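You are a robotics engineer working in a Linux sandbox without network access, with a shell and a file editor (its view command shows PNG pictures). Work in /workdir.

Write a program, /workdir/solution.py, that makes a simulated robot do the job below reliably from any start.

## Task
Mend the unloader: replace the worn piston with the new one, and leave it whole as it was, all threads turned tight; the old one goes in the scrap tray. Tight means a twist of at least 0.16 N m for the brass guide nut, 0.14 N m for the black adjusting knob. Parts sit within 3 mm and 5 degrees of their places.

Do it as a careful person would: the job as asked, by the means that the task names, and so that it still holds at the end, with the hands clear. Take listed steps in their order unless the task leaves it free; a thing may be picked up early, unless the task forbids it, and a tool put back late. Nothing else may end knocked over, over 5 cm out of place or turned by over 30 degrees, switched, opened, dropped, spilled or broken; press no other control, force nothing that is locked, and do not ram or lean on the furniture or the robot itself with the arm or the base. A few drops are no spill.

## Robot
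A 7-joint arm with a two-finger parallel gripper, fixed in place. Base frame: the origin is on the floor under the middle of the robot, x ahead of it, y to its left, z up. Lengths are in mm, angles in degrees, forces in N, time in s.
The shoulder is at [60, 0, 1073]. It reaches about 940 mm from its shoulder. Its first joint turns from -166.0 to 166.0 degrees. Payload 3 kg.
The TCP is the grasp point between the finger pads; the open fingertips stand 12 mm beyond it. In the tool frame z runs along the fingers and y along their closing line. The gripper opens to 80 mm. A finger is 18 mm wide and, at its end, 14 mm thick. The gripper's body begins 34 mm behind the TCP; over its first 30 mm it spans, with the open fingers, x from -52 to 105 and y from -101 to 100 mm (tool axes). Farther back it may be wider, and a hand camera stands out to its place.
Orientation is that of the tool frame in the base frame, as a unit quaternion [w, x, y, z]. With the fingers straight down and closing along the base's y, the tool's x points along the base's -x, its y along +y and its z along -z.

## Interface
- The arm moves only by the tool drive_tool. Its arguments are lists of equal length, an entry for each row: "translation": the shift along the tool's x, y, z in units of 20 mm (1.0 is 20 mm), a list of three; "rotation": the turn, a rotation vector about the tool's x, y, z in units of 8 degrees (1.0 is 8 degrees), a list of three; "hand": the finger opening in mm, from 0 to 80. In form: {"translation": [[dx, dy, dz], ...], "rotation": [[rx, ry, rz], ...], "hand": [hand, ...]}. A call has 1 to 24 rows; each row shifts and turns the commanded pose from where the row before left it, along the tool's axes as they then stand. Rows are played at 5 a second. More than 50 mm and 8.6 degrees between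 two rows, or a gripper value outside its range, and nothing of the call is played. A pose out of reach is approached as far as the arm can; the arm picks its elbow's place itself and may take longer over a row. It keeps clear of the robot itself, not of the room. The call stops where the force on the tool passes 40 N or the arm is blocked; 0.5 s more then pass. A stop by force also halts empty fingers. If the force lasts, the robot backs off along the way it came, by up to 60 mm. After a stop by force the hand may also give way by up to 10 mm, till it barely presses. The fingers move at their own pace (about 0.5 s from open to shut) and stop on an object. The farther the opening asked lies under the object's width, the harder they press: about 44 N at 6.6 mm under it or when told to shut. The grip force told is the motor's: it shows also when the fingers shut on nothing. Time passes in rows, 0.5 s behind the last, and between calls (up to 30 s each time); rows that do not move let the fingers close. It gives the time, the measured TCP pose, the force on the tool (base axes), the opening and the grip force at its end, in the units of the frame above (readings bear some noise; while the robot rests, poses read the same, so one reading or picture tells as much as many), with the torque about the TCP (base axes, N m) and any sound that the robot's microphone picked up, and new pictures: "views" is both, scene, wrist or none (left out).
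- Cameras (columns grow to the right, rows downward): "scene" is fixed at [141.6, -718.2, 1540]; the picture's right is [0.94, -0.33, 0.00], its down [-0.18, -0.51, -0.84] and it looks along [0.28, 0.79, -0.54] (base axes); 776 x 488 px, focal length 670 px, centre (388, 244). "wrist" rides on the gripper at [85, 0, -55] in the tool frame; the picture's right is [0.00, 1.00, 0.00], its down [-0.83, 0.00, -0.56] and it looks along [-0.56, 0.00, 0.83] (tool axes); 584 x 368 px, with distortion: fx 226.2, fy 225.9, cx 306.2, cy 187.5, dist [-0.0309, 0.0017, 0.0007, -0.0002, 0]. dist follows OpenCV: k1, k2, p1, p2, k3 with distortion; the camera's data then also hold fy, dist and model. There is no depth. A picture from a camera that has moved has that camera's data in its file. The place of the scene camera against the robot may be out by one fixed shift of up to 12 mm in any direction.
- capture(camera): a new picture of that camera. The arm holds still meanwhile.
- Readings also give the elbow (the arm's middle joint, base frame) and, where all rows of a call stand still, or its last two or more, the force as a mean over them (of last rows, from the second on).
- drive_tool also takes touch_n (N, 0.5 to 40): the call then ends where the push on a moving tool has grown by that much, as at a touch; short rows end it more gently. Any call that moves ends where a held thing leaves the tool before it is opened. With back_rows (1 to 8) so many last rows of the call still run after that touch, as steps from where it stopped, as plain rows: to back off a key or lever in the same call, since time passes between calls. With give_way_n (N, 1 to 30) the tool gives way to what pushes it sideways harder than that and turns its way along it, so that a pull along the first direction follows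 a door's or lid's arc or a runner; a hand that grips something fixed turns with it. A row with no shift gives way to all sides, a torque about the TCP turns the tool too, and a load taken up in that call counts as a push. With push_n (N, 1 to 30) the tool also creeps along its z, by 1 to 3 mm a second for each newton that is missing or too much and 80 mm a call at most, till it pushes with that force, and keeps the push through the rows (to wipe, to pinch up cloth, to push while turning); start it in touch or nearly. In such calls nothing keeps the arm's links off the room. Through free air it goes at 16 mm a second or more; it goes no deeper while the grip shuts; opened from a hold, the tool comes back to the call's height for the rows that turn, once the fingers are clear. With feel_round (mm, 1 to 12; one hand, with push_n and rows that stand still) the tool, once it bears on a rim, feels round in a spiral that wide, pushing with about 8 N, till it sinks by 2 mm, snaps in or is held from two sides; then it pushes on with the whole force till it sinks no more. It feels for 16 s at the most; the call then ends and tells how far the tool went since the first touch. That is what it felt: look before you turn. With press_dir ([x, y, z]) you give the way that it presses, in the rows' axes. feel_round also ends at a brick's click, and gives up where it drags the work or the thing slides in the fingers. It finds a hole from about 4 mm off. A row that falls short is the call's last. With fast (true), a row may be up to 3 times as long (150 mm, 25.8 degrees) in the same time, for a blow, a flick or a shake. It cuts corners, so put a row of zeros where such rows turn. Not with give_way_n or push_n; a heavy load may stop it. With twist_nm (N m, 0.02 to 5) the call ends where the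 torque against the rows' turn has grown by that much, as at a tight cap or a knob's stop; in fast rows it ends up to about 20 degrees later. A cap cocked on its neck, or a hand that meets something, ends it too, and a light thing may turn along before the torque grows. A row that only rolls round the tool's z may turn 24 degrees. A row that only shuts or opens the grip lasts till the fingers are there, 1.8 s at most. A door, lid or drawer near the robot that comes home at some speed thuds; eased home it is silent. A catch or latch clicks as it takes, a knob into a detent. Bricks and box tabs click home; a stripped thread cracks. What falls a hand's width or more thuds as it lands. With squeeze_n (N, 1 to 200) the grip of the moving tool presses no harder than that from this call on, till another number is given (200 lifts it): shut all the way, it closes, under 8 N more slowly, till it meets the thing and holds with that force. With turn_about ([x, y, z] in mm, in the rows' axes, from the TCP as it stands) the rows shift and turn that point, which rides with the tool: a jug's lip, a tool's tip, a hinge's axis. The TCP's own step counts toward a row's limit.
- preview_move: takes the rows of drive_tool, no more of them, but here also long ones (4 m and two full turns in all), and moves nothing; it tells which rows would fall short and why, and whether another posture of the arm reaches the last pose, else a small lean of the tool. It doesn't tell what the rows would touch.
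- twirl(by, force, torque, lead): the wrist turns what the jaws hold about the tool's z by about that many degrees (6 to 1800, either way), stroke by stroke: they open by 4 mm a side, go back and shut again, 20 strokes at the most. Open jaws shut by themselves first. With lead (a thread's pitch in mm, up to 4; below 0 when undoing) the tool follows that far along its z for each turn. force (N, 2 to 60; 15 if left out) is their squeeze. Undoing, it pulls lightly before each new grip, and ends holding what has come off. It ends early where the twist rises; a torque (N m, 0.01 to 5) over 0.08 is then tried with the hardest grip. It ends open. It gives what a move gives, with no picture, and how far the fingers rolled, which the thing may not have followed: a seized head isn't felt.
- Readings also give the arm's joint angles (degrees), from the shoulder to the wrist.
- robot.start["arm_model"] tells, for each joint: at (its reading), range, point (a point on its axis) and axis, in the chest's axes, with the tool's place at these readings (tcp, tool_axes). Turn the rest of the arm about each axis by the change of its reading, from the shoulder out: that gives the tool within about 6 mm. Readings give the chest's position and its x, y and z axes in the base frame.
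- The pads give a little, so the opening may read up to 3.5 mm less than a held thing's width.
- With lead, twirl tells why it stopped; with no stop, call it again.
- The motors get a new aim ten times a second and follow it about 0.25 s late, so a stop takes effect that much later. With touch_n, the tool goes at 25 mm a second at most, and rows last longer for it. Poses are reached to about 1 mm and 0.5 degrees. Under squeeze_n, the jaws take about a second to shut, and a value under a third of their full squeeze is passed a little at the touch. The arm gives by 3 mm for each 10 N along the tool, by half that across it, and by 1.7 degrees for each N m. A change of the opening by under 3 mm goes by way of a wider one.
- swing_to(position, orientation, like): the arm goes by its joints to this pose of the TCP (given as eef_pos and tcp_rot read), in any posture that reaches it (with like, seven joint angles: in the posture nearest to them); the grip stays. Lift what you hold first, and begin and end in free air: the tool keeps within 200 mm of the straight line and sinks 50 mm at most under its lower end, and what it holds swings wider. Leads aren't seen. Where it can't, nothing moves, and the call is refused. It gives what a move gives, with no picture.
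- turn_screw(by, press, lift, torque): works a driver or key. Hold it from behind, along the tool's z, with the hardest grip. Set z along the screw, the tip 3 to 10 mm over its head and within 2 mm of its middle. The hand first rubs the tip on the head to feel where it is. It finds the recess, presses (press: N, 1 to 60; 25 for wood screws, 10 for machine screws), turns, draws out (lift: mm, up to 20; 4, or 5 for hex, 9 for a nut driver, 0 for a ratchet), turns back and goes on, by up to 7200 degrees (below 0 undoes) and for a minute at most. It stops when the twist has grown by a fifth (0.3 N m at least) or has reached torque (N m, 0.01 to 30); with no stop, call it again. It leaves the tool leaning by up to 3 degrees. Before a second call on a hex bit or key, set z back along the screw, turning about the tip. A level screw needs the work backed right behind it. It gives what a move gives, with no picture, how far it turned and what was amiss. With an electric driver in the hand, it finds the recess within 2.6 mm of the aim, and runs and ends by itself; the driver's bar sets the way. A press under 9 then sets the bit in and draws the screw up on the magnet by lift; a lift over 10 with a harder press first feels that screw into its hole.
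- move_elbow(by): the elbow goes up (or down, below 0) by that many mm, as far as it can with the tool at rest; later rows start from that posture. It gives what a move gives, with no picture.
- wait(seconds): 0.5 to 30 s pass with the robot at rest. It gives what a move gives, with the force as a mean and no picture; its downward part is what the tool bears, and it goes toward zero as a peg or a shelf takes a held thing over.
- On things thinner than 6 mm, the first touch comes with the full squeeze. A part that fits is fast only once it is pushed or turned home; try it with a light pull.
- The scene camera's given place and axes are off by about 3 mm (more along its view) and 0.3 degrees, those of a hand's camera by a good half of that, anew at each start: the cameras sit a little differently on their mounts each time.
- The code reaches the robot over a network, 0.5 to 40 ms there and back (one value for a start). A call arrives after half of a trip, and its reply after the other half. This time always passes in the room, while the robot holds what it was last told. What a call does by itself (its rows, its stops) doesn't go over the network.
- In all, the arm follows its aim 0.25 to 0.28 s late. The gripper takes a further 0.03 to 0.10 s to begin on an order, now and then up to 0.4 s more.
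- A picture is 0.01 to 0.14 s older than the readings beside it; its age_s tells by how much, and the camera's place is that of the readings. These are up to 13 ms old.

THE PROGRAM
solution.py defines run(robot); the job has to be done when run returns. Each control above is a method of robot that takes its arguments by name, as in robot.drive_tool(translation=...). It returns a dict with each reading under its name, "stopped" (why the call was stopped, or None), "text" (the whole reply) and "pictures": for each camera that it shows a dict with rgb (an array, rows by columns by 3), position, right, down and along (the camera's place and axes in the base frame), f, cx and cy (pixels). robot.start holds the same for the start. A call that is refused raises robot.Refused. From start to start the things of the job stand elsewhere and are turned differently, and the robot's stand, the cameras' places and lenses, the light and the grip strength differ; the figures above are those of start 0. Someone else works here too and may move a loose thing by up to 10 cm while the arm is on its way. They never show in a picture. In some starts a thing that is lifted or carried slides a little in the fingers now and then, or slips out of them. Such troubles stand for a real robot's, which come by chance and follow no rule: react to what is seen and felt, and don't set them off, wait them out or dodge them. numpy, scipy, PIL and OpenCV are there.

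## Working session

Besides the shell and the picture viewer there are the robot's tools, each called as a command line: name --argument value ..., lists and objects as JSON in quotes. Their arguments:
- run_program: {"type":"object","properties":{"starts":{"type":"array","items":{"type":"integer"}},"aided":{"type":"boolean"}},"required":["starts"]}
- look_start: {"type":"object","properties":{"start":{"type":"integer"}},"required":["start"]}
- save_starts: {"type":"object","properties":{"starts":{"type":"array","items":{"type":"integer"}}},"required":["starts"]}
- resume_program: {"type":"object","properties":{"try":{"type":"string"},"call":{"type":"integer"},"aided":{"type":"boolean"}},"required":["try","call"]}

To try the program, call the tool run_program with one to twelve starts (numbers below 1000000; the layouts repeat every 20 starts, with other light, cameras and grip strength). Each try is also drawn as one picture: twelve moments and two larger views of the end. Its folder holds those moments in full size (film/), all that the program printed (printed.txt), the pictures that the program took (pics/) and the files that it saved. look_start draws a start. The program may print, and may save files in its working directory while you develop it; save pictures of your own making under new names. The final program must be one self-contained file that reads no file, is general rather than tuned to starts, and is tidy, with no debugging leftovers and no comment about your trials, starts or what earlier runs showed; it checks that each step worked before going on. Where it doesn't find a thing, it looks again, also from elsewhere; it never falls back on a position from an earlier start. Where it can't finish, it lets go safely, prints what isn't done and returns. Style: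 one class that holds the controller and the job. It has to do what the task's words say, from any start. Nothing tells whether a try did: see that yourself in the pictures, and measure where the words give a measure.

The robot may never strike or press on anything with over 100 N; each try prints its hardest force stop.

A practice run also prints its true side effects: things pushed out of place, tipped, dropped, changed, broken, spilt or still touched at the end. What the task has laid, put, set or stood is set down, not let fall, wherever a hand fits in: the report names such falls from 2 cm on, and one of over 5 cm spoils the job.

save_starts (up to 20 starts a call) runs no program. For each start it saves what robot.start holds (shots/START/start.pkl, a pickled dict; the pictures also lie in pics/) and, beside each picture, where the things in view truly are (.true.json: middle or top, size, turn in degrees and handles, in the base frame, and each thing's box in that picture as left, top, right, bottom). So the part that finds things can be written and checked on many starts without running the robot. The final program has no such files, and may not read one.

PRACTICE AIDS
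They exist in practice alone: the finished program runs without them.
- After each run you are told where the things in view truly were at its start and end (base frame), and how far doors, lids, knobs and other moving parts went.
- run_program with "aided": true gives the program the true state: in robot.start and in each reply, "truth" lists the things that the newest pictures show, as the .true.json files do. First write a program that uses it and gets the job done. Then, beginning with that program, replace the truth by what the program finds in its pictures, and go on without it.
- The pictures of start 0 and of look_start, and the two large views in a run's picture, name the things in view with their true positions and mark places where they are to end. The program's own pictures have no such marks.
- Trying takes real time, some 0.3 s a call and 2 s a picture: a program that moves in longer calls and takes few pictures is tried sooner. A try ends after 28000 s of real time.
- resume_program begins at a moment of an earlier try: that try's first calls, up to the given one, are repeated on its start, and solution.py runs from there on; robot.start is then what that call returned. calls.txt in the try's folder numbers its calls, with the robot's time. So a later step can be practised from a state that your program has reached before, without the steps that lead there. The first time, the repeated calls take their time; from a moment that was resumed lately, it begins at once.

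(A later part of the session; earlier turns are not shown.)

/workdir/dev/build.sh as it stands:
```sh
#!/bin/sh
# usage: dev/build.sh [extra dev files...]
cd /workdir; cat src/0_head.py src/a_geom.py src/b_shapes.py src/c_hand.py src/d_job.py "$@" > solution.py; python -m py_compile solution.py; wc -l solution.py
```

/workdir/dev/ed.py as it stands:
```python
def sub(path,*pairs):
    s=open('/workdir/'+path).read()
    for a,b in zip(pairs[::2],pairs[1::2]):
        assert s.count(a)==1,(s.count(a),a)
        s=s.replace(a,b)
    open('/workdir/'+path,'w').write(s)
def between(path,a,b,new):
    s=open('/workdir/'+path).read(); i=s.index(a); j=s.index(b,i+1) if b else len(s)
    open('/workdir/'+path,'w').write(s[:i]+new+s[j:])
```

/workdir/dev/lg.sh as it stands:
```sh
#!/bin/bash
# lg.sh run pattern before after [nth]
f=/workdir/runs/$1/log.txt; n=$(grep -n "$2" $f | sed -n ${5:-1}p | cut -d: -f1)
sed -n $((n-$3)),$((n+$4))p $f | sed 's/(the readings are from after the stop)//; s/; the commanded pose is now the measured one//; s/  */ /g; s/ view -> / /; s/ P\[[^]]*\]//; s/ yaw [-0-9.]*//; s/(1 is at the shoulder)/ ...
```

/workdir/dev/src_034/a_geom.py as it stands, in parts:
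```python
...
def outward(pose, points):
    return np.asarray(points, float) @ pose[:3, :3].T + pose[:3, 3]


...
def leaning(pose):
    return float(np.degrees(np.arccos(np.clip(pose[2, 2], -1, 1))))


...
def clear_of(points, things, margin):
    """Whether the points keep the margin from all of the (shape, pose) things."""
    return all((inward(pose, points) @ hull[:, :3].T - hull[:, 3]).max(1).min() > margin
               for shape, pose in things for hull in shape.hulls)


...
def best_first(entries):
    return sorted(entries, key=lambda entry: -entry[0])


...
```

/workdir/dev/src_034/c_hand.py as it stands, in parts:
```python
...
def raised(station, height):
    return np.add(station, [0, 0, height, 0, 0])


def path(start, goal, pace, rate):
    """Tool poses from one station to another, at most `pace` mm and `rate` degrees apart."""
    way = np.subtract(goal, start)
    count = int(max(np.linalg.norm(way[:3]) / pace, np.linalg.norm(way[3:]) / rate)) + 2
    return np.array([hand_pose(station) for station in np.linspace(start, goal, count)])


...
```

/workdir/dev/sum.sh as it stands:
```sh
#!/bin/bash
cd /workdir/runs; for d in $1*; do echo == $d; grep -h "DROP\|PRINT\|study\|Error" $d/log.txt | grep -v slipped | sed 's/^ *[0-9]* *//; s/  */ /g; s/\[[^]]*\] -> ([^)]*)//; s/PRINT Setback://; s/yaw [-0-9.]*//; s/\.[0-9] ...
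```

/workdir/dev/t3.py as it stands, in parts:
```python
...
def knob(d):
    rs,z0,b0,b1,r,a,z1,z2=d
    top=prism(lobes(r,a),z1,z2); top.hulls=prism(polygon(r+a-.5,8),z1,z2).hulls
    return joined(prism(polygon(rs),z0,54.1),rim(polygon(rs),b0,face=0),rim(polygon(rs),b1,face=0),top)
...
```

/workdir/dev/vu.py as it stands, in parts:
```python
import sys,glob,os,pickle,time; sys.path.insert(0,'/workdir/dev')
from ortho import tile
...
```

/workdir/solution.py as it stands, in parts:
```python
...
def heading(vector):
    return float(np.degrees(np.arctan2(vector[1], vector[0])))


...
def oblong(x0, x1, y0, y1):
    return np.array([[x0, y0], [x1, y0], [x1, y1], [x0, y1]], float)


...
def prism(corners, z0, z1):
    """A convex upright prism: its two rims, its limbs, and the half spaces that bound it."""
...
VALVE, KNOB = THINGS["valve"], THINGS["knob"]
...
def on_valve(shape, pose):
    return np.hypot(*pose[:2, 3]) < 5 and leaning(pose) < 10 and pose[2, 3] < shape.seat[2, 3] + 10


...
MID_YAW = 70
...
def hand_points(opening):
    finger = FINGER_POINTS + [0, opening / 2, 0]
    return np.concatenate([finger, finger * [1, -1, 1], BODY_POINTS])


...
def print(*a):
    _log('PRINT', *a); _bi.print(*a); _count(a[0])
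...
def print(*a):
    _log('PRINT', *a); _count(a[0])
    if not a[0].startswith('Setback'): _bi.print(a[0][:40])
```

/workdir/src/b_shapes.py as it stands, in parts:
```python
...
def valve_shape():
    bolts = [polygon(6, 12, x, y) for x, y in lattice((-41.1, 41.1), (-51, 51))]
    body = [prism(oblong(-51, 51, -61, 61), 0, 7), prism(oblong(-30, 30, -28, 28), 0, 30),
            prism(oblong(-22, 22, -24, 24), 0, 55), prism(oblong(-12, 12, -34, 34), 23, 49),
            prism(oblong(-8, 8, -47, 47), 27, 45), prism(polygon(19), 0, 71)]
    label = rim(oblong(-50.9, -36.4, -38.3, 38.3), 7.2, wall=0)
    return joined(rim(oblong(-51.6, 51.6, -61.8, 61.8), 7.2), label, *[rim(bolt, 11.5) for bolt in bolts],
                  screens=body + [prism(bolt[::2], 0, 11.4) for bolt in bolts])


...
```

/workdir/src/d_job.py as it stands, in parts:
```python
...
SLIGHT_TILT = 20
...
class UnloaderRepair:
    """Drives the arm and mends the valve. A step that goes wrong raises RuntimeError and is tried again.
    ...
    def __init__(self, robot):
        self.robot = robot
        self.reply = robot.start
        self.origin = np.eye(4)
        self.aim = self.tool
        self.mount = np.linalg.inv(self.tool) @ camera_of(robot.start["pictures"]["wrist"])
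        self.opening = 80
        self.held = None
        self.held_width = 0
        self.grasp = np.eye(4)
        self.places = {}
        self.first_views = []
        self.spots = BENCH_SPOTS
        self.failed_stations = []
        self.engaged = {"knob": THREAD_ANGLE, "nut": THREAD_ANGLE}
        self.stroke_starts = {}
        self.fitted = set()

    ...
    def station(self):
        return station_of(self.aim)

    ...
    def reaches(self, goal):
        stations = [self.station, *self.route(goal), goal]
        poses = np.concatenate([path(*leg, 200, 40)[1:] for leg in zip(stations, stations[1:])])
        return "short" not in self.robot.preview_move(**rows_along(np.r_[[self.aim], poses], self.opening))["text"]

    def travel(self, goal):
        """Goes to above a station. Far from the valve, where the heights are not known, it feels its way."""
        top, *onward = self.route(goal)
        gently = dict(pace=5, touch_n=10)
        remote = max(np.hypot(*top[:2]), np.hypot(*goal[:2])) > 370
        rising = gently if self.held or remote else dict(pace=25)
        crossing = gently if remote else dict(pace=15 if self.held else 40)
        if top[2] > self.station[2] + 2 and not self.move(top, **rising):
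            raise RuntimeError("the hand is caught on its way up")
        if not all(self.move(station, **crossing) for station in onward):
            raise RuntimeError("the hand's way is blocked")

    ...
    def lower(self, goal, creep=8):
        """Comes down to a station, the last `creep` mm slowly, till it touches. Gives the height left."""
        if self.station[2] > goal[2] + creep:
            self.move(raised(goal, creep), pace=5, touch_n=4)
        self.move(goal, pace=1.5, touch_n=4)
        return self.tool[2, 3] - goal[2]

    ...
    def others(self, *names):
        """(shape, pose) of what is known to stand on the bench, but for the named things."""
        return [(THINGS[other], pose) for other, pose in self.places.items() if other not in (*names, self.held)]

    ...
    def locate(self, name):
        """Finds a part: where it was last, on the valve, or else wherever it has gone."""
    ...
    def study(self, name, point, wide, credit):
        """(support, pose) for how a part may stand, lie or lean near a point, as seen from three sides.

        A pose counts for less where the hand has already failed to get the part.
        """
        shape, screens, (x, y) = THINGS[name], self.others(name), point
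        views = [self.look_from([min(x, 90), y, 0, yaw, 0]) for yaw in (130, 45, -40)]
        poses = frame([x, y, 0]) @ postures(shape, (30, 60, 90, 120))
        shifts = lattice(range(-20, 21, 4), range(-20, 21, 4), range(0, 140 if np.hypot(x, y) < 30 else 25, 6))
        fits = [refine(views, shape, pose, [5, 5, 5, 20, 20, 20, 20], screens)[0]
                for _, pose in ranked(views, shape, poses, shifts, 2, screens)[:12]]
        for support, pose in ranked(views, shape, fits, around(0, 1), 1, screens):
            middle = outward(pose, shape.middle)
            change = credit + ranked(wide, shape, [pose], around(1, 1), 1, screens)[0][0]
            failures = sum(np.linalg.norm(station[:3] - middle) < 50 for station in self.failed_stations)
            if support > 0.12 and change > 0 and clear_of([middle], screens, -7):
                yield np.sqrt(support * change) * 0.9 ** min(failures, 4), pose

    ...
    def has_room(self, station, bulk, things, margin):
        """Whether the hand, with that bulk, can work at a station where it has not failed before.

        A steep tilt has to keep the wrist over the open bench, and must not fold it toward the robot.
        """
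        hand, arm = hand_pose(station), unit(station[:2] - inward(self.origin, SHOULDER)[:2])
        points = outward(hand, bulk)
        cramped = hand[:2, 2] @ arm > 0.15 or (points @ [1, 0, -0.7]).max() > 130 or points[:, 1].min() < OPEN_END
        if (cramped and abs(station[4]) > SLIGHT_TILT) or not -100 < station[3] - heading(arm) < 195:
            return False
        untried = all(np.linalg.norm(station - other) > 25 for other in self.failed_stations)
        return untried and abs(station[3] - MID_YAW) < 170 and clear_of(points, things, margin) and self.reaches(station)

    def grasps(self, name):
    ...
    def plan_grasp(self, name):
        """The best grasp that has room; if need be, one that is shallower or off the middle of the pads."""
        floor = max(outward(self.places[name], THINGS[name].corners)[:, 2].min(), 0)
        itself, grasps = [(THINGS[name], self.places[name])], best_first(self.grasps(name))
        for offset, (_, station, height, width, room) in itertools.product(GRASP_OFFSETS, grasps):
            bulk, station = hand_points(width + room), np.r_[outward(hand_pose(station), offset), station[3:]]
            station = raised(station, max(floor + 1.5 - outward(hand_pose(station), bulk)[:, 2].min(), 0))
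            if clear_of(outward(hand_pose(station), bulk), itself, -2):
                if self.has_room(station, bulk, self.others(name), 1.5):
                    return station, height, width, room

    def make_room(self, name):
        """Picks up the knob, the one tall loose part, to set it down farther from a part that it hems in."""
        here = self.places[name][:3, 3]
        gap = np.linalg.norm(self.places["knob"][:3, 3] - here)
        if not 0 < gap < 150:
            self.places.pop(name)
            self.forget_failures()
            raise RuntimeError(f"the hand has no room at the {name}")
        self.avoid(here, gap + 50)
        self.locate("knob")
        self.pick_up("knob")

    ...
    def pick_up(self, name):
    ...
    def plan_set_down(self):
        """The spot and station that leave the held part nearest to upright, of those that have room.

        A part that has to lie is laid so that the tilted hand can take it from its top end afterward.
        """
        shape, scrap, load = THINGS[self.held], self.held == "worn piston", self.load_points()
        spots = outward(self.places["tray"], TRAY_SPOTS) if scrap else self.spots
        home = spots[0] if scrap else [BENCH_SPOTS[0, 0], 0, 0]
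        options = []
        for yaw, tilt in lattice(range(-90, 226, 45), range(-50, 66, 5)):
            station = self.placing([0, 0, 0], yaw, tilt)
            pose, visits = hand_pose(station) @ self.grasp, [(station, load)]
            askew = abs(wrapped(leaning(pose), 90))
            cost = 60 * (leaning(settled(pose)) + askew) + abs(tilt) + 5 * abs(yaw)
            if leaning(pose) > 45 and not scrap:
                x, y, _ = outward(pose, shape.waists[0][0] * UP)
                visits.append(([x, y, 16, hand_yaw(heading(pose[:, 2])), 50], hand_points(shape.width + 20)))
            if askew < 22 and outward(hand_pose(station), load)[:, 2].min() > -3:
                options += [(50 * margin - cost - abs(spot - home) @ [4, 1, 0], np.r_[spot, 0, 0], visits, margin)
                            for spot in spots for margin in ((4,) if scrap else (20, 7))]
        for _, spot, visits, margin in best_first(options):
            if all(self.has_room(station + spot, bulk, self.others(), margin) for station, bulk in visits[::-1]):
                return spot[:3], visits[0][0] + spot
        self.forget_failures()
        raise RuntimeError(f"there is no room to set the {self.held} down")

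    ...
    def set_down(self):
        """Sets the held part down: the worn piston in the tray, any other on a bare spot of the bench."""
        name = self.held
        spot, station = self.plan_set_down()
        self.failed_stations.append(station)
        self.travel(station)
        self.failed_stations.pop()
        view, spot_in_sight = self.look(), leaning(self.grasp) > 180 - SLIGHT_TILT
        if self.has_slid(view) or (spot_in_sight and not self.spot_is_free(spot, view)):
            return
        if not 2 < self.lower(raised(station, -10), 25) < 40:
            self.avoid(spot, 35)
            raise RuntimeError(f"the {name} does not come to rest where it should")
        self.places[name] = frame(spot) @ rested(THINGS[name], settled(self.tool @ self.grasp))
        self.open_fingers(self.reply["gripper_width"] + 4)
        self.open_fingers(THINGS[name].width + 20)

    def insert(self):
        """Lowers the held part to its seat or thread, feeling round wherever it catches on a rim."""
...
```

```bash
cd /workdir/dev && cat > /tmp/e.py <<'EOF'
import sys; sys.path.insert(0,'/workdir/dev')
from ed import *
sub('src/d_job.py','''        for _, spot, visits, margin in best_first(options):
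            if all(self.has_room(station + spot, bulk, self.others(), margin) for station, bulk in visits[::-1]):
''','''        for count, (_, spot, visits, margin) in itertools.product((2, 1), best_first(options)):
            if all(self.has_room(station + spot, bulk, self.others(), margin) for station, bulk in visits[-count:]):
''',
'return spot[:3], visits[0][0] + spot','return spot[:3], visits[-1][0] + spot',
'visits.append(([x, y, 16,','visits.insert(0, ([x, y, 16,',
'A part that has to lie is laid so that the tilted hand can take it from its top end afterward.','A part that has to lie is best laid so that the tilted hand can take it from its top end afterward.',
'if not 2 < self.lower(raised(station, -10), 25) < 40:','if not 5 < self.lower(raised(station, -35), 50) < 65:',
'''            if support > 0.12 and change > 0 and clear_of([middle], screens, -7):
''','''            exposed = [middle] if credit else outward(pose, shape.corners)
            if support > 0.12 and change > 0 and clear_of(exposed, screens, -7):
''')
EOF
python /tmp/e.py; cat t23.py; NEAR=1 python t24.py 40 5 'new piston' | grep -v "knob to"
```

```text
from vu import *
import multiprocessing as mp
def cases(pats):
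    out=[]
    for f in sorted(sum((glob.glob(f'/workdir/runs/{p}*/log.txt') for p in pats),[])):
        run=f.split('/')[3]; LK=lookouts(run); L=[]; seen=set()
        for l in open(f):
            m=re.search(r' look (\d+)',l); L+=[int(m[1])] if m else []
            m=re.search(r'study (.*?) \[(.*?)\].* -> .* TRUE \[(.*?)\] tilt',l)
            if m:
                p,t=(np.array(s.split(),float) for s in (m[2],m[3])); key=(m[1],tuple((p/30).round()),tuple((t/10).round()))
                if key not in seen: seen.add(key); out.append((run,m[1],p,L[-3:],[(a,b) for a,b,_ in LK if int(a[-7:-4])<L[-3]][-5:]))
    return out
def one(case):
    run,name,(x,y),N,LK=case
    wide=[changes(U(a),U(b)) for a,b in LK]; views=[U(run,n) for n in N]; t=true(views[-1],name); shape=THINGS[name]; screens=oth(views[0],name)
    poses = frame([x, y, 0]) @ postures(shape, (30, 60, 90, 120))
    shifts = lattice(range(-20, 21, 4), range(-20, 21, 4), range(0, 140 if np.hypot(x, y) < 30 else 25, 6))
    fits = [refine(views, shape, pose, [5, 5, 5, 20, 20, 20, 20], screens)[0] for _, pose in ranked(views, shape, poses, shifts, 2, screens)[:12]]
    R=[(a,ranked(wide,shape,[p],around(1,1),1,screens)[0][0],p) for a,p in ranked(views, shape, fits, around(0, 1), 1, screens)]
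    a,b,p=max(R,key=lambda r:r[0]*max(r[1],0)); q=outward(p,shape.middle)
    return f"{run} {name:12} close {a:.2f} wide {b:.2f} gm {np.sqrt(max(a*b,0)):.2f} {q.round()} {leaning(p):.0f} clear {clear_of([q],screens,-7)} "+('OK' if np.linalg.norm(q-t[0])<8 else f'false; true {t[0].round()} {t[1]}')
if __name__=='__main__':
    cv2.setNumThreads(1)
    with mp.Pool(2) as P:
        for r in P.imap(one,cases(sys.argv[1:])): print(r)
new piston {'ok1': 9, 'ok2': 22, 'ok0': 9} cpu max 14 mean 4
```

```bash
cd /workdir/dev && cat > /tmp/e.py <<'EOF'
import sys; sys.path.insert(0,'/workdir/dev')
from ed import *
between('dev/t23.py','    poses = frame','if __name__','''    j=UnloaderRepair.__new__(UnloaderRepair); j.places=views[0].c['places']; j.held=None; j.failed_stations=[]; it=iter(views); j.look_from=lambda s: next(it)
    credit=0.1*any(np.linalg.norm(j.places[f][:2,3]-(x,y))<.3 for f in ('valve','holder'))
    R=best_first(j.study(name,(x,y),wide,credit))
    if not R: return f"{run} {name:12} at {x} {y} none; true {t[0].round()} {t[1]}"
    a,p=R[0]; q=outward(p,shape.middle)
    return f"{run} {name:12} at {x} {y} s {a:.2f} {q.round()} {leaning(p):.0f} "+('OK' if np.linalg.norm(q-t[0])<8 else f'false; true {t[0].round()} {t[1]}')
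''')
EOF
python /tmp/e.py; time python t23.py 033 035 > /tmp/o.txt; grep -c OK /tmp/o.txt; grep -v OK /tmp/o.txt; grep "332 new" /tmp/o.txt
```

```text
47
033_start327 knob         at 70.3 -270.6 s 0.10 [  76. -279.   23.] 91 false; true [  24. -321.   26.] 88
033_start327 knob         at 0.0 0.0 none; true [  24. -321.   26.] 88
033_start327 knob         at 20.6 -190.7 none; true [  24. -321.   26.] 88
033_start331 nut          at 0.0 0.0 none; true [-266. -681. -711.] 0
033_start331 nut          at 20.4 -190.1 none; true [-266. -681. -711.] 0
033_start341 nut          at 0.0 0.0 none; true [-103. -441.   11.] 0
033_start341 nut          at 19.8 -190.0 none; true [-103. -441.   11.] 0
035_start336 spring       at 0.0 0.0 none; true [-80.  32.  11.] 90
035_start336 spring       at 20.3 -190.1 none; true [-80.  32.  11.] 90
035_start339 worn piston  at -18.8 -17.9 s 0.09 [ 1. -1. 39.] 177 false; true [-93.  34.  10.] 95
035_start339 worn piston  at 0.0 0.0 s 0.14 [ 20. -18.  60.] 125 false; true [-93.  34.  10.] 95
035_start339 worn piston  at 20.1 -190.0 none; true [-93.  34.  10.] 95
035_start332 new piston   at 17.6 -73.9 s 0.33 [ 18. -73.  13.] 88 OK
035_start332 new piston   at -149.5 -118.8 s 0.36 [-150. -119.    9.] 95 OK
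real	2m33.601s
user	4m41.283s
sys	0m9.875s
```

```bash
cd /workdir && dev/build.sh dev/spy.py dev/drop.py
```

```text
1349 solution.py
```

run_program --starts '[340,342,343,344,346,347,348,349,350,351]' --aided true

```text
start 340: the program ran to its end; ended at 1199 s after 606 calls; force stops 0; side effects: uv worn was dropped, not set down; picture: runs/036_start340/film.png
truly, at the start (base frame, mm): new piston middle [610.0, 10.0, 772.0], turned -90.0 degrees; black adjusting knob middle [590.0, 200.0, 823.0], turned -90.0 degrees; scrap top [486.0, 376.0, 726.0], turned -83.0 degrees; drive isolator middle [886.0, -11.0, 1209.0], turned to 0.0 degrees (shut 0.0, open 90.0); unloader leaflet middle [808.0, 248.0, 855.0], turned -92.0 degrees; black spray gun middle [653.0, -137.0, 738.0], turned -80.0 degrees; black filter housing middle [820.0, -84.0, 766.0], turned -90.0 degrees; scrap tray middle [486.0, 376.0, 737.0], turned -83.0 degrees
truly, at the end (base frame, mm): black adjusting knob middle [590.0, 200.0, 823.0], turned -90.0 degrees; worn piston middle [496.0, 357.0, 772.0], turned -90.0 degrees; scrap top [486.0, 376.0, 726.0], turned -83.0 degrees; scrap tray middle [486.0, 376.0, 737.0], turned -83.0 degrees; unloader leaflet middle [808.0, 248.0, 855.0], turned -92.0 degrees
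truly, parts that move: drive isolator turns from 0 (shut) to 90 (open) degrees: 0 at the start, 0 to 0 on the way, 0 at the end
The unloader is mended.

start 342: the program crashed; ended at 1284 s after 612 calls; force stops 0; side effects: uv wheel on the floor; picture: runs/036_start342/film.png
truly, at the start (base frame, mm): new piston middle [610.0, 60.0, 772.0], turned -90.0 degrees; black adjusting knob middle [590.0, 250.0, 823.0], turned -90.0 degrees; scrap top [508.0, 453.0, 726.0], turned -105.0 degrees
truly, at the end (base frame, mm): new piston middle [590.0, 250.0, 808.0], turned -108.0 degrees; blue spring middle [590.0, 250.0, 825.0], turned -90.0 degrees; white thrust collar middle [590.0, 250.0, 845.0], turned -89.0 degrees; brass guide nut middle [590.0, 250.0, 800.0], turned -45.0 degrees; worn piston middle [485.0, 438.0, 736.0], turned -3.0 degrees; scrap top [509.0, 453.0, 726.0], turned -104.0 degrees; black spray gun middle [653.0, -87.0, 738.0], turned -80.0 degrees; black filter housing middle [820.0, -34.0, 766.0], turned -90.0 degrees; unloader leaflet middle [792.0, 325.0, 855.0], turned -86.0 degrees; brass hose union middle [560.0, -244.0, 737.0], turned -110.0 degrees; brass hose nipple middle [420.0, -212.0, 739.0], turned -50.0 degrees; scrap tray middle [509.0, 453.0, 737.0], turned -104.0 degrees
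DEV ABORT Setback: the knob is not to be seen

start 343: the program crashed; ended at 737 s after 286 calls; force stops 0; side effects: uv wheel on the floor; picture: runs/036_start343/film.png
truly, at the start (base frame, mm): new piston middle [610.0, 160.0, 772.0], turned -90.0 degrees; black adjusting knob middle [590.0, 350.0, 823.0], turned -90.0 degrees; scrap top [500.0, 554.0, 726.0], turned -124.0 degrees; brass hose nipple middle [420.0, -112.0, 739.0], turned -50.0 degrees
truly, at the end (base frame, mm): new piston middle [610.0, 160.0, 772.0], turned -90.0 degrees; blue spring middle [590.0, 350.0, 825.0], turned -90.0 degrees; white thrust collar middle [590.0, 350.0, 845.0], turned -90.0 degrees; brass guide nut middle [590.0, 350.0, 800.0], turned -90.0 degrees; black adjusting knob middle [159.0, 211.0, 25.0], turned 63.0 degrees; worn piston middle [590.0, 350.0, 808.0], turned -90.0 degrees; scrap top [500.0, 554.0, 726.0], turned -124.0 degrees; black spray gun middle [653.0, 13.0, 738.0], turned -80.0 degrees; black filter housing middle [820.0, 67.0, 766.0], turned -90.0 degrees; unloader leaflet middle [791.0, 433.0, 855.0], turned -93.0 degrees; brass hose union middle [560.0, -144.0, 737.0], turned -110.0 degrees; brass hose nipple middle [420.0, -112.0, 739.0], turned -50.0 degrees; scrap tray middle [500.0, 554.0, 737.0], turned -124.0 degrees
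DEV ABORT Setback: the knob is not to be seen

start 344: the program crashed; ended at 2311 s after 1071 calls; force stops 0; side effects: none; picture: runs/036_start344/film.png
truly, at the start (base frame, mm): new piston middle [610.0, 210.0, 772.0], turned -90.0 degrees; black adjusting knob middle [590.0, 400.0, 823.0], turned -90.0 degrees; scrap top [530.0, 580.0, 726.0], turned -76.0 degrees
truly, at the end (base frame, mm): black adjusting knob middle [470.0, 400.0, 761.0], turned 113.0 degrees; black spray gun middle [653.0, 63.0, 738.0], turned -80.0 degrees; black filter housing middle [820.0, 116.0, 766.0], turned -90.0 degrees; brass hose union middle [560.0, -94.0, 737.0], turned -110.0 degrees; unloader leaflet middle [800.0, 478.0, 855.0], turned -91.0 degrees; scrap tray middle [530.0, 580.0, 737.0], turned -76.0 degrees
truly, parts that move: drive isolator turns from 0 (shut) to 90 (open) degrees: 0 at the start, 0 to 0 on the way, 0 at the end
DEV ABORT Setback: the fingers missed the collar

start 346: the program ran to its end; ended at 1391 s after 722 calls; force stops 0; side effects: none; picture: runs/036_start346/film.png
truly, at the start (base frame, mm): new piston middle [710.0, 160.0, 772.0], turned -90.0 degrees; black adjusting knob middle [690.0, 350.0, 823.0], turned -90.0 degrees; scrap top [679.0, 539.0, 726.0], turned -77.0 degrees; brass hose nipple middle [520.0, -112.0, 739.0], turned -50.0 degrees; brass hose union middle [660.0, -144.0, 737.0], turned -110.0 degrees
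truly, at the end (base frame, mm): black adjusting knob middle [690.0, 350.0, 823.0], turned -134.0 degrees; worn piston middle [683.0, 519.0, 736.0], turned 115.0 degrees; scrap top [680.0, 535.0, 726.0], turned -76.0 degrees; scrap tray middle [680.0, 535.0, 737.0], turned -76.0 degrees; unloader leaflet middle [894.0, 435.0, 855.0], turned -87.0 degrees
The unloader is mended.

start 347: the program crashed; ended at 582 s after 306 calls; force stops 0; side effects: uv spring is still touched; picture: runs/036_start347/film.png
truly, at the start (base frame, mm): new piston middle [710.0, 60.0, 772.0], turned -90.0 degrees; black adjusting knob middle [690.0, 250.0, 823.0], turned -90.0 degrees; scrap top [594.0, 445.0, 726.0], turned -82.0 degrees; scrap tray middle [594.0, 445.0, 737.0], turned -82.0 degrees
truly, at the end (base frame, mm): new piston middle [710.0, 60.0, 772.0], turned -90.0 degrees; blue spring middle [657.0, 212.0, 749.0], turned 9.0 degrees; white thrust collar middle [570.0, 91.0, 727.0], turned -90.0 degrees; black adjusting knob middle [569.0, 329.0, 761.0], turned -67.0 degrees; scrap top [594.0, 445.0, 726.0], turned -82.0 degrees; scrap tray middle [594.0, 445.0, 737.0], turned -82.0 degrees; unloader leaflet middle [900.0, 306.0, 855.0], turned -93.0 degrees; black filter housing middle [920.0, -34.0, 766.0], turned -90.0 degrees; black spray gun middle [753.0, -87.0, 738.0], turned -80.0 degrees
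truly, parts that move: drive isolator turns from 0 (shut) to 90 (open) degrees: 0 at the start, 0 to 0 on the way, 0 at the end
DEV ABORT Setback: the hand is caught on its way up

start 348: the program crashed; ended at 410 s after 162 calls; force stops 0; side effects: uv wheel on the floor; picture: runs/036_start348/film.png
truly, at the start (base frame, mm): new piston middle [510.0, 60.0, 772.0], turned -90.0 degrees; black adjusting knob middle [490.0, 250.0, 823.0], turned -90.0 degrees; scrap top [449.0, 442.0, 726.0], turned -108.0 degrees; scrap tray middle [449.0, 442.0, 737.0], turned -108.0 degrees
truly, at the end (base frame, mm): new piston middle [510.0, 60.0, 772.0], turned -90.0 degrees; black spray gun middle [553.0, -87.0, 738.0], turned -80.0 degrees; black filter housing middle [720.0, -33.0, 766.0], turned -90.0 degrees; brass hose union middle [460.0, -244.0, 737.0], turned -110.0 degrees; unloader leaflet middle [687.0, 356.0, 855.0], turned -88.0 degrees; brass hose nipple middle [320.0, -212.0, 739.0], turned -50.0 degrees
DEV ABORT Setback: the knob is not to be seen

start 349: the program ran to its end; ended at 1558 s after 763 calls; force stops 0; side effects: uv worn was dropped, not set down; uv guide was dropped, not set down; picture: runs/036_start349/film.png
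truly, at the start (base frame, mm): new piston middle [660.0, 60.0, 772.0], turned -90.0 degrees; black adjusting knob middle [640.0, 250.0, 823.0], turned -90.0 degrees; scrap top [588.0, 418.0, 726.0], turned -86.0 degrees
truly, at the end (base frame, mm): black adjusting knob middle [640.0, 250.0, 823.0], turned 134.0 degrees; worn piston middle [589.0, 423.0, 736.0], turned -84.0 degrees; scrap top [586.0, 427.0, 726.0], turned -84.0 degrees; scrap tray middle [586.0, 427.0, 737.0], turned -84.0 degrees; unloader leaflet middle [863.0, 309.0, 855.0], turned -93.0 degrees
The unloader is mended.

start 350: the program crashed; ended at 1366 s after 624 calls; force stops 0; side effects: uv wheel on the floor; picture: runs/036_start350/film.png
truly, at the start (base frame, mm): new piston middle [660.0, 60.0, 772.0], turned -90.0 degrees; black adjusting knob middle [640.0, 250.0, 823.0], turned -90.0 degrees; scrap top [624.0, 421.0, 726.0], turned -69.0 degrees; scrap tray middle [624.0, 421.0, 737.0], turned -69.0 degrees
truly, at the end (base frame, mm): new piston middle [640.0, 250.0, 808.0], turned -107.0 degrees; blue spring middle [640.0, 250.0, 825.0], turned -166.0 degrees; white thrust collar middle [640.0, 250.0, 845.0], turned -90.0 degrees; brass guide nut middle [640.0, 250.0, 800.0], turned -90.0 degrees; black adjusting knob middle [370.0, 26.0, 25.0], turned 58.0 degrees; worn piston middle [626.0, 424.0, 772.0], turned -87.0 degrees; scrap top [624.0, 421.0, 726.0], turned -69.0 degrees; black spray gun middle [703.0, -87.0, 738.0], turned -80.0 degrees; black filter housing middle [870.0, -34.0, 766.0], turned -90.0 degrees; brass hose union middle [610.0, -244.0, 737.0], turned -110.0 degrees; unloader leaflet middle [837.0, 351.0, 855.0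], turned -88.0 degrees; brass hose nipple middle [470.0, -212.0, 739.0], turned -50.0 degrees; scrap tray middle [624.0, 421.0, 737.0], turned -69.0 degrees
DEV ABORT Setback: the knob is not to be seen

start 351: the program ran to its end; ended at 1139 s after 600 calls; force stops 0; side effects: uv worn was dropped, not set down; picture: runs/036_start351/film.png
truly, at the start (base frame, mm): new piston middle [610.0, 110.0, 772.0], turned -90.0 degrees; black adjusting knob middle [590.0, 300.0, 823.0], turned -90.0 degrees; scrap top [494.0, 495.0, 726.0], turned -116.0 degrees; scrap tray middle [494.0, 495.0, 737.0], turned -116.0 degrees; unloader leaflet middle [792.0, 368.0, 855.0], turned -84.0 degrees
truly, at the end (base frame, mm): black adjusting knob middle [590.0, 300.0, 823.0], turned -89.0 degrees; worn piston middle [497.0, 495.0, 772.0], turned -90.0 degrees; scrap top [494.0, 495.0, 726.0], turned -116.0 degrees; scrap tray middle [494.0, 495.0, 737.0], turned -116.0 degrees; unloader leaflet middle [792.0, 368.0, 855.0], turned -84.0 degrees
The unloader is mended.
```

```bash
cd /workdir; grep -H "DROP knob" runs/0[23]*/log.txt | sed 's/runs.//; s/.log.txt: *[0-9]* */ /; s/  */ /g; s/call.*//' | while read l; do r=${l%% *}; echo "$l $(grep -h 'study knob' runs/$r/log.txt | grep -o 'TRUE.*tilt [0-9]*' | sed 's/  */ /g; s/\.[0-9]*//g' | uniq | head -2 | tr '\n' ' ')"; done; for s in 344 347; do dev/sum.sh 036_start$s 16; done
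```

```text
026_start303 DROP knob [-120.3 0.3 176.8] TRUE [-121 0 39] tilt 0 
026_start304 DROP knob [ 0.2 -0.1 180. ] 
026_start305 DROP knob [-119.5 1. 224.6] TRUE [-118 0 39] tilt 0 
027_start311 DROP knob [-119.8 -0.8 189.5] TRUE [-121 4 39] tilt 0 
027_start313 DROP knob [-56.4 -0.2 226.2] TRUE [-307 9 -682] tilt 180 
031_start323 DROP knob [-91.6 -0.1 223.7] TRUE [ 64 167 25] tilt 88 
033_start327 DROP knob [-57.7 -0.6 225.4] TRUE [-93 71 25] tilt 88 TRUE [ 24 -320 25] tilt 88 
033_start327 DROP knob [ -65.2 -163.4 228.3] TRUE [-93 71 25] tilt 88 TRUE [ 24 -320 25] tilt 88 
033_start328 DROP knob [-119.6 0.2 84.4] 
033_start329 DROP knob [ 0.7 -0. 131.7] 
033_start330 DROP knob [-120.1 0.8 166. ] TRUE [-211 76 25] tilt 88 
033_start341 DROP knob [-120.4 -0.8 105. ] TRUE [-120 -1 39] tilt 0 
035_start332 DROP knob [-95.5 0.2 225.4] 
035_start333 DROP knob [-118.7 -0.5 122.3] 
035_start337 DROP knob [-119.9 -0.4 125.4] TRUE [-205 -54 25 ] tilt 88 
035_start338 DROP knob [ -0.2 -0.9 167.7] 
035_start339 DROP knob [-108.1 0.4 228.7] TRUE [-108 -0 39] tilt 0 TRUE [-123 -67 25] tilt 88 
035_start339 DROP knob [-109.2 -0.7 110.7] TRUE [-108 -0 39] tilt 0 TRUE [-123 -67 25] tilt 88 
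036_start342 DROP knob [-54.6 -0. 227.6] TRUE [-659 240 -696] tilt 88 
036_start343 DROP knob [-120.2 -1.5 94.9] TRUE [-431 -138 -696] tilt 88 
036_start346 DROP knob [-119. -0.7 110.2] TRUE [-106 0 25 ] tilt 88 
036_start347 DROP knob [ -0.4 1.4 185.7] 
036_start348 DROP knob [-56.7 0. 223. ] TRUE [-1075 523 -696] tilt 88 
036_start349 DROP knob [-119.7 1.1 100.3] TRUE [-97 15 39] tilt 0 
036_start350 DROP knob [-53.4 -0.7 226.5] TRUE [-269 -224 -697 ] tilt 88 
== 036_start344
DROP spring [-20 -40 177] call 110
study spring  s=0.33 [-117 -139 11] lean 99 hd -0 TRUE [-116 -138 11] tilt 90 
DROP nut [-42 -85 192] call 249
study nut  s=0.22 [ -9 -79 14] lean 89 hd -14 TRUE [-10. -79 15] tilt 90 
DROP collar [ -8 -10 176] call 514
      3 study collar  none TRUE [ 9 -538 12] tilt 90 
study collar  s=0.18 [ 36 -189 27] lean 67 hd 0 TRUE [ 9 -538 12] tilt 90 
 the fingers missed the collar
study collar  s=0.06 [-237 -326 16] lean 73 hd 1 TRUE [ 9 -538 12] tilt 90 
study collar  s=0.07 [-235 -380 10] lean 75 hd 0 TRUE [ 9 -538 12] tilt 90 
study collar  none TRUE [ 9 -538 12] tilt 90 
study collar  s=0.16 [ 36 -191 27] lean 66 hd 0 TRUE [ 9 -538 12] tilt 90 
 the fingers missed the collar
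study collar  s=0.05 [-235 -325 10] lean 74 hd 1 TRUE [ 9 -538 12] tilt 90 
study collar  s=0.03 [-239 -474 24] lean 75 hd -0 TRUE [ 9 -538 12] tilt 90 
study collar  none TRUE [ 9 -538 12] tilt 90 
== 036_start347
DROP knob [ -0 1 185] call 68
DROP spring [-39 -78 179. ] call 126
study spring  s=0.38 [-24 -50 22] lean 1 hd -2 TRUE [-24 -50 22] tilt 180 
 something is in the way of the spring
study spring  s=0.35 [-23 -50 22] lean 2 hd 2 TRUE [-24 -50 22] tilt 180 
 the fingers missed the spring
study spring  s=0.28 [-27 -41 22] lean 2 hd -4 TRUE [-27 -40 22] tilt 180 
 the hand has no room at the spring
study spring  s=0.35 [-27 -41 22] lean 2 hd 4 TRUE [-27 -40 22] tilt 180 
      8  the hand is caught on its way up
```

```bash
cd /workdir && W=190 dev/lg.sh 036_start347 "DROP spring" 0 300 | grep "plan_grasp\|lower\|close_f\|drive_tool\|PRINT\|sight spring True" | head -36; grep -B8 -m1 "caught" runs/036_start347/log.txt | grep look
```

```text
 249 PRINT Setback: the spring slipped out of the fingers
 296 plan_grasp spring -> ([-24.1 -57.1 25.9 90. -20. ],17,22,20.0) 
 312 lower [-24.1 -57.1 62.2 90. -20. ] 2 -> -0.6 [-23.2 -57.4 61.6 90. -20. ] F[-0.2, 0.6, -0.4] Tz0.0 w42.0 g0.0 
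 313 sight spring True s=0.41 [-23.9 -50.2 22.2] lean 0 hd -2 TRUE [-24.1 -50.6 22.4] tilt 180 
 316 lower [-23.9 -56.9 25.9 90. -20. ] 8 -> 19.1 [-23.6 -58.4 45. 90. -20. ] F[-0.7, -0.5, 1.6] Tz-0.03 w42.0 g0.1 
 316 PRINT Setback: something is in the way of the spring
 367 plan_grasp spring -> None 
 374 plan_grasp knob -> ([-119.9 -0.2 66. -0.6 0. ],66,51,20.0) 
 381 lower [-119.9 -0.2 105. -0.6 0. ] 2 -> -0.6 [-119.8 0.4 104.4 -0.8 -0.2] F[0.7, 0.8, 0.3] Tz-0.02 w70.9 g0.2 
 386 lower [-119.1 -0.2 66. -0.6 0. ] 8 -> -0.2 [-119.1 -0. 65.8 -0.8 -0.1] F[0.4, 1.0, 0.0] Tz0.01 w70.9 g0.0 
 388 close_fingers knob 51 -> None [-119. -0. 66.1 -0.8 -0.2] F[0.6, -0.3, -1.2] Tz0.01 w50.6 g32.8 
 410 lower [-119.7 80. 31.1 0. 0. ] 50 -> 35.0 [-119.6 79.8 66.1 -0.3 0.2] F[-0.2, -0.1, 0.5] Tz0.01 w50.6 g32.4 
 417 sight spring True s=0.46 [-23.7 -50.7 22.1] lean 0 hd 1 TRUE [-24.1 -50.6 22.4] tilt 180 
 417 plan_grasp spring -> ([-23.7 -50.7 25.1 60. -20. ],17,22,20.0) 
 428 lower [-23.7 -50.7 62.1 60. -20. ] 2 -> 0.3 [-23.6 -50.8 62.4 59.9 -19.9] F[-0.3, 0.5, 0.0] Tz-0.04 w41.4 g0.1 
 428 sight spring True s=0.47 [-23.9 -50.1 22.1] lean 0 hd 1 TRUE [-24.1 -50.6 22.4] tilt 180 
 432 lower [-23.9 -50.1 25.1 60. -20. ] 8 -> -0.2 [-23.8 -50.8 24.9 59.9 -19.9] F[0.3, -1.4, -0.7] Tz-0.03 w41.4 g0.0 
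 433 sight spring True s=0.28 [-23.8 -50. 22.1] lean 0 hd 1 TRUE [-24.1 -50.6 22.4] tilt 180 
 439 PRINT Setback: the fingers missed the spring
 440 lower (-23.9,-50.2,0,59.9,-20.0) 300 -> 24.7 [-26.2 -50.2 24.7 58.3 -20. ] F[-6.4, 1.6, 1.3] Tz-0.79 w33.8 g22.9 
 491 plan_grasp spring -> None 
 491 PRINT Setback: the hand has no room at the spring
 542 plan_grasp spring -> ([-32.2 -45.8 26. 45. -20. ],17,22,20.0) 
 557 lower [-32.2 -45.8 62.2 45. -20. ] 2 -> -0.5 [-32.7 -46.3 61.7 44.9 -20.1] F[0.8, 0.1, 0.3] Tz-0.03 w42.1 g0.0 
 558 sight spring True s=0.46 [-27. -41.2 22.2] lean 0 hd 4 TRUE [-27.1 -40.6 22.4] tilt 180 
 562 lower [-31.7 -45.9 26. 45. -20. ] 8 -> -0.1 [-32.1 -46.2 25.9 44.9 -20.1] F[-1.1, -0.2, -0.7] Tz0.0 w42.1 g0.1 
 563 sight spring True s=0.27 [-22.8 -35.8 22.2] lean 0 hd 4 TRUE [-27.1 -40.6 22.4] tilt 180 
 570 close_fingers spring 22 -> None [-36.2 -37.7 25. 45.7 -20.1] F[-15.5, 7.6, 4.5] Tz0.32 w23.7 g22.1 
 572 PRINT Setback: the hand is caught on its way up
 573 PRINT Setback: the hand is caught on its way up
 574 PRINT Setback: the hand is caught on its way up
 576 PRINT Setback: the hand is caught on its way up
 577 PRINT Setback: the hand is caught on its way up
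 579 PRINT Setback: the hand is caught on its way up
 580 PRINT Setback: the hand is caught on its way up
 582 PRINT Setback: the hand is caught on its way up
 558   look 78 [-32.6 -46.3  61.9  44.9 -20.1] J 19 38 2 117 41 10 -64
 563   look 79 [-32.2 -46.2  26.   44.9 -20.1] J 17 43 6 114 42 7 -66
```

```bash
cd /workdir/dev && cat > /tmp/e.py <<'EOF'
import sys; sys.path.insert(0,'/workdir/dev')
from ed import *
sub('src/b_shapes.py','-34, 34), 23, 49)','-34, 34), 0, 49)','prism(oblong(-8, 8, -47, 47), 27, 45)','prism(oblong(-9, 9, -48, 48), 0, 45)')
sub('src/d_job.py','''            raise RuntimeError("the hand is caught on its way up")''','''            self.held = None
            raise RuntimeError("the hand is caught on its way up")''',
'if self.has_room(station, bulk, self.others(name), 1.5):','if self.has_room(station, np.r_[bulk, hand_points(width)], self.others(name), 1.5):')
EOF
python /tmp/e.py; NEAR=1 python t24.py 60 0 collar spring | grep -v "knob to"; cd ..; dev/build.sh; awk 'length>120{print FILENAME": "FNR": "length}' solution.py; python -m pyflakes solution.py 2>&1 | head; python - <<'EOF'
import re,collections
s=open('/workdir/solution.py').read()
c=collections.Counter(re.findall(r'[A-Za-z_]\w*',s))
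print([n for n in set(re.findall(r'def (\w+)',s)+re.findall(r'\b[A-Z_]{3,}\b',s)+re.findall(r'self\.(\w+)',s)) if c[n]<2])
EOF
```

```text
collar {'no grasp1': 5, 'ok2': 20, 'ok1': 10, 'ok0': 10, 'ok3': 11, 'no grasp0': 2, 'no grasp2': 2} cpu max 7 mean 3
spring {'ok2': 35, 'ok1': 9, 'ok3': 7, 'ok0': 7, 'no grasp0': 1, 'no grasp2': 1} cpu max 8 mean 3
1231 solution.py
solution.py: 920: 121
python3.13: No module named pyflakes
['run', '__init__', 'BORDER_REPLICATE', 'MORPH_GRADIENT', 'ZYZ', 'INTER_CUBIC', 'MORPH_ELLIPSE']
```

```bash
cd /workdir/dev && cat > /tmp/e.py <<'EOF'
import sys; sys.path.insert(0,'/workdir/dev')
from ed import *
sub('src/d_job.py','''        here = self.places[name][:3, 3]
        gap = np.linalg.norm(self.places["knob"][:3, 3] - here)
        if not 0 < gap < 150:
''','''        here, knob = self.places[name][:3, 3], self.locate("knob")
        gap = np.linalg.norm(knob[:3, 3] - here)
        if name == "knob" or on_valve(KNOB, knob) or gap > 150:
''','''        self.locate("knob")
        self.pick_up("knob")''','''        self.pick_up("knob")''',
'''        if (cramped and abs(station[4]) > SLIGHT_TILT) or not -100 < station[3] - heading(arm) < 195:
            return False
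        untried = all(np.linalg.norm(station - other) > 25 for other in self.failed_stations)
        return untried and abs(station[3] - MID_YAW) < 170 and clear_of(points, things, margin) and self.reaches(station)
''','''        twisted = abs(station[3] - MID_YAW) >= 170 or not -100 < station[3] - heading(arm) < 195
        if twisted or (cramped and abs(station[4]) > SLIGHT_TILT):
            return False
        untried = all(np.linalg.norm(station - other) > 25 for other in self.failed_stations)
        return untried and clear_of(points, things, margin) and self.reaches(station)
''')
EOF
python /tmp/e.py; cd ..; dev/build.sh; awk 'length>120{print FILENAME": "FNR": "length}' solution.py; grep -c "truth\|open(\|pickle" solution.py; cp solution.py dev/solution_037.py; rm -rf dev/src_037; cp -r src dev/src_037
```

```text
1231 solution.py
0
```

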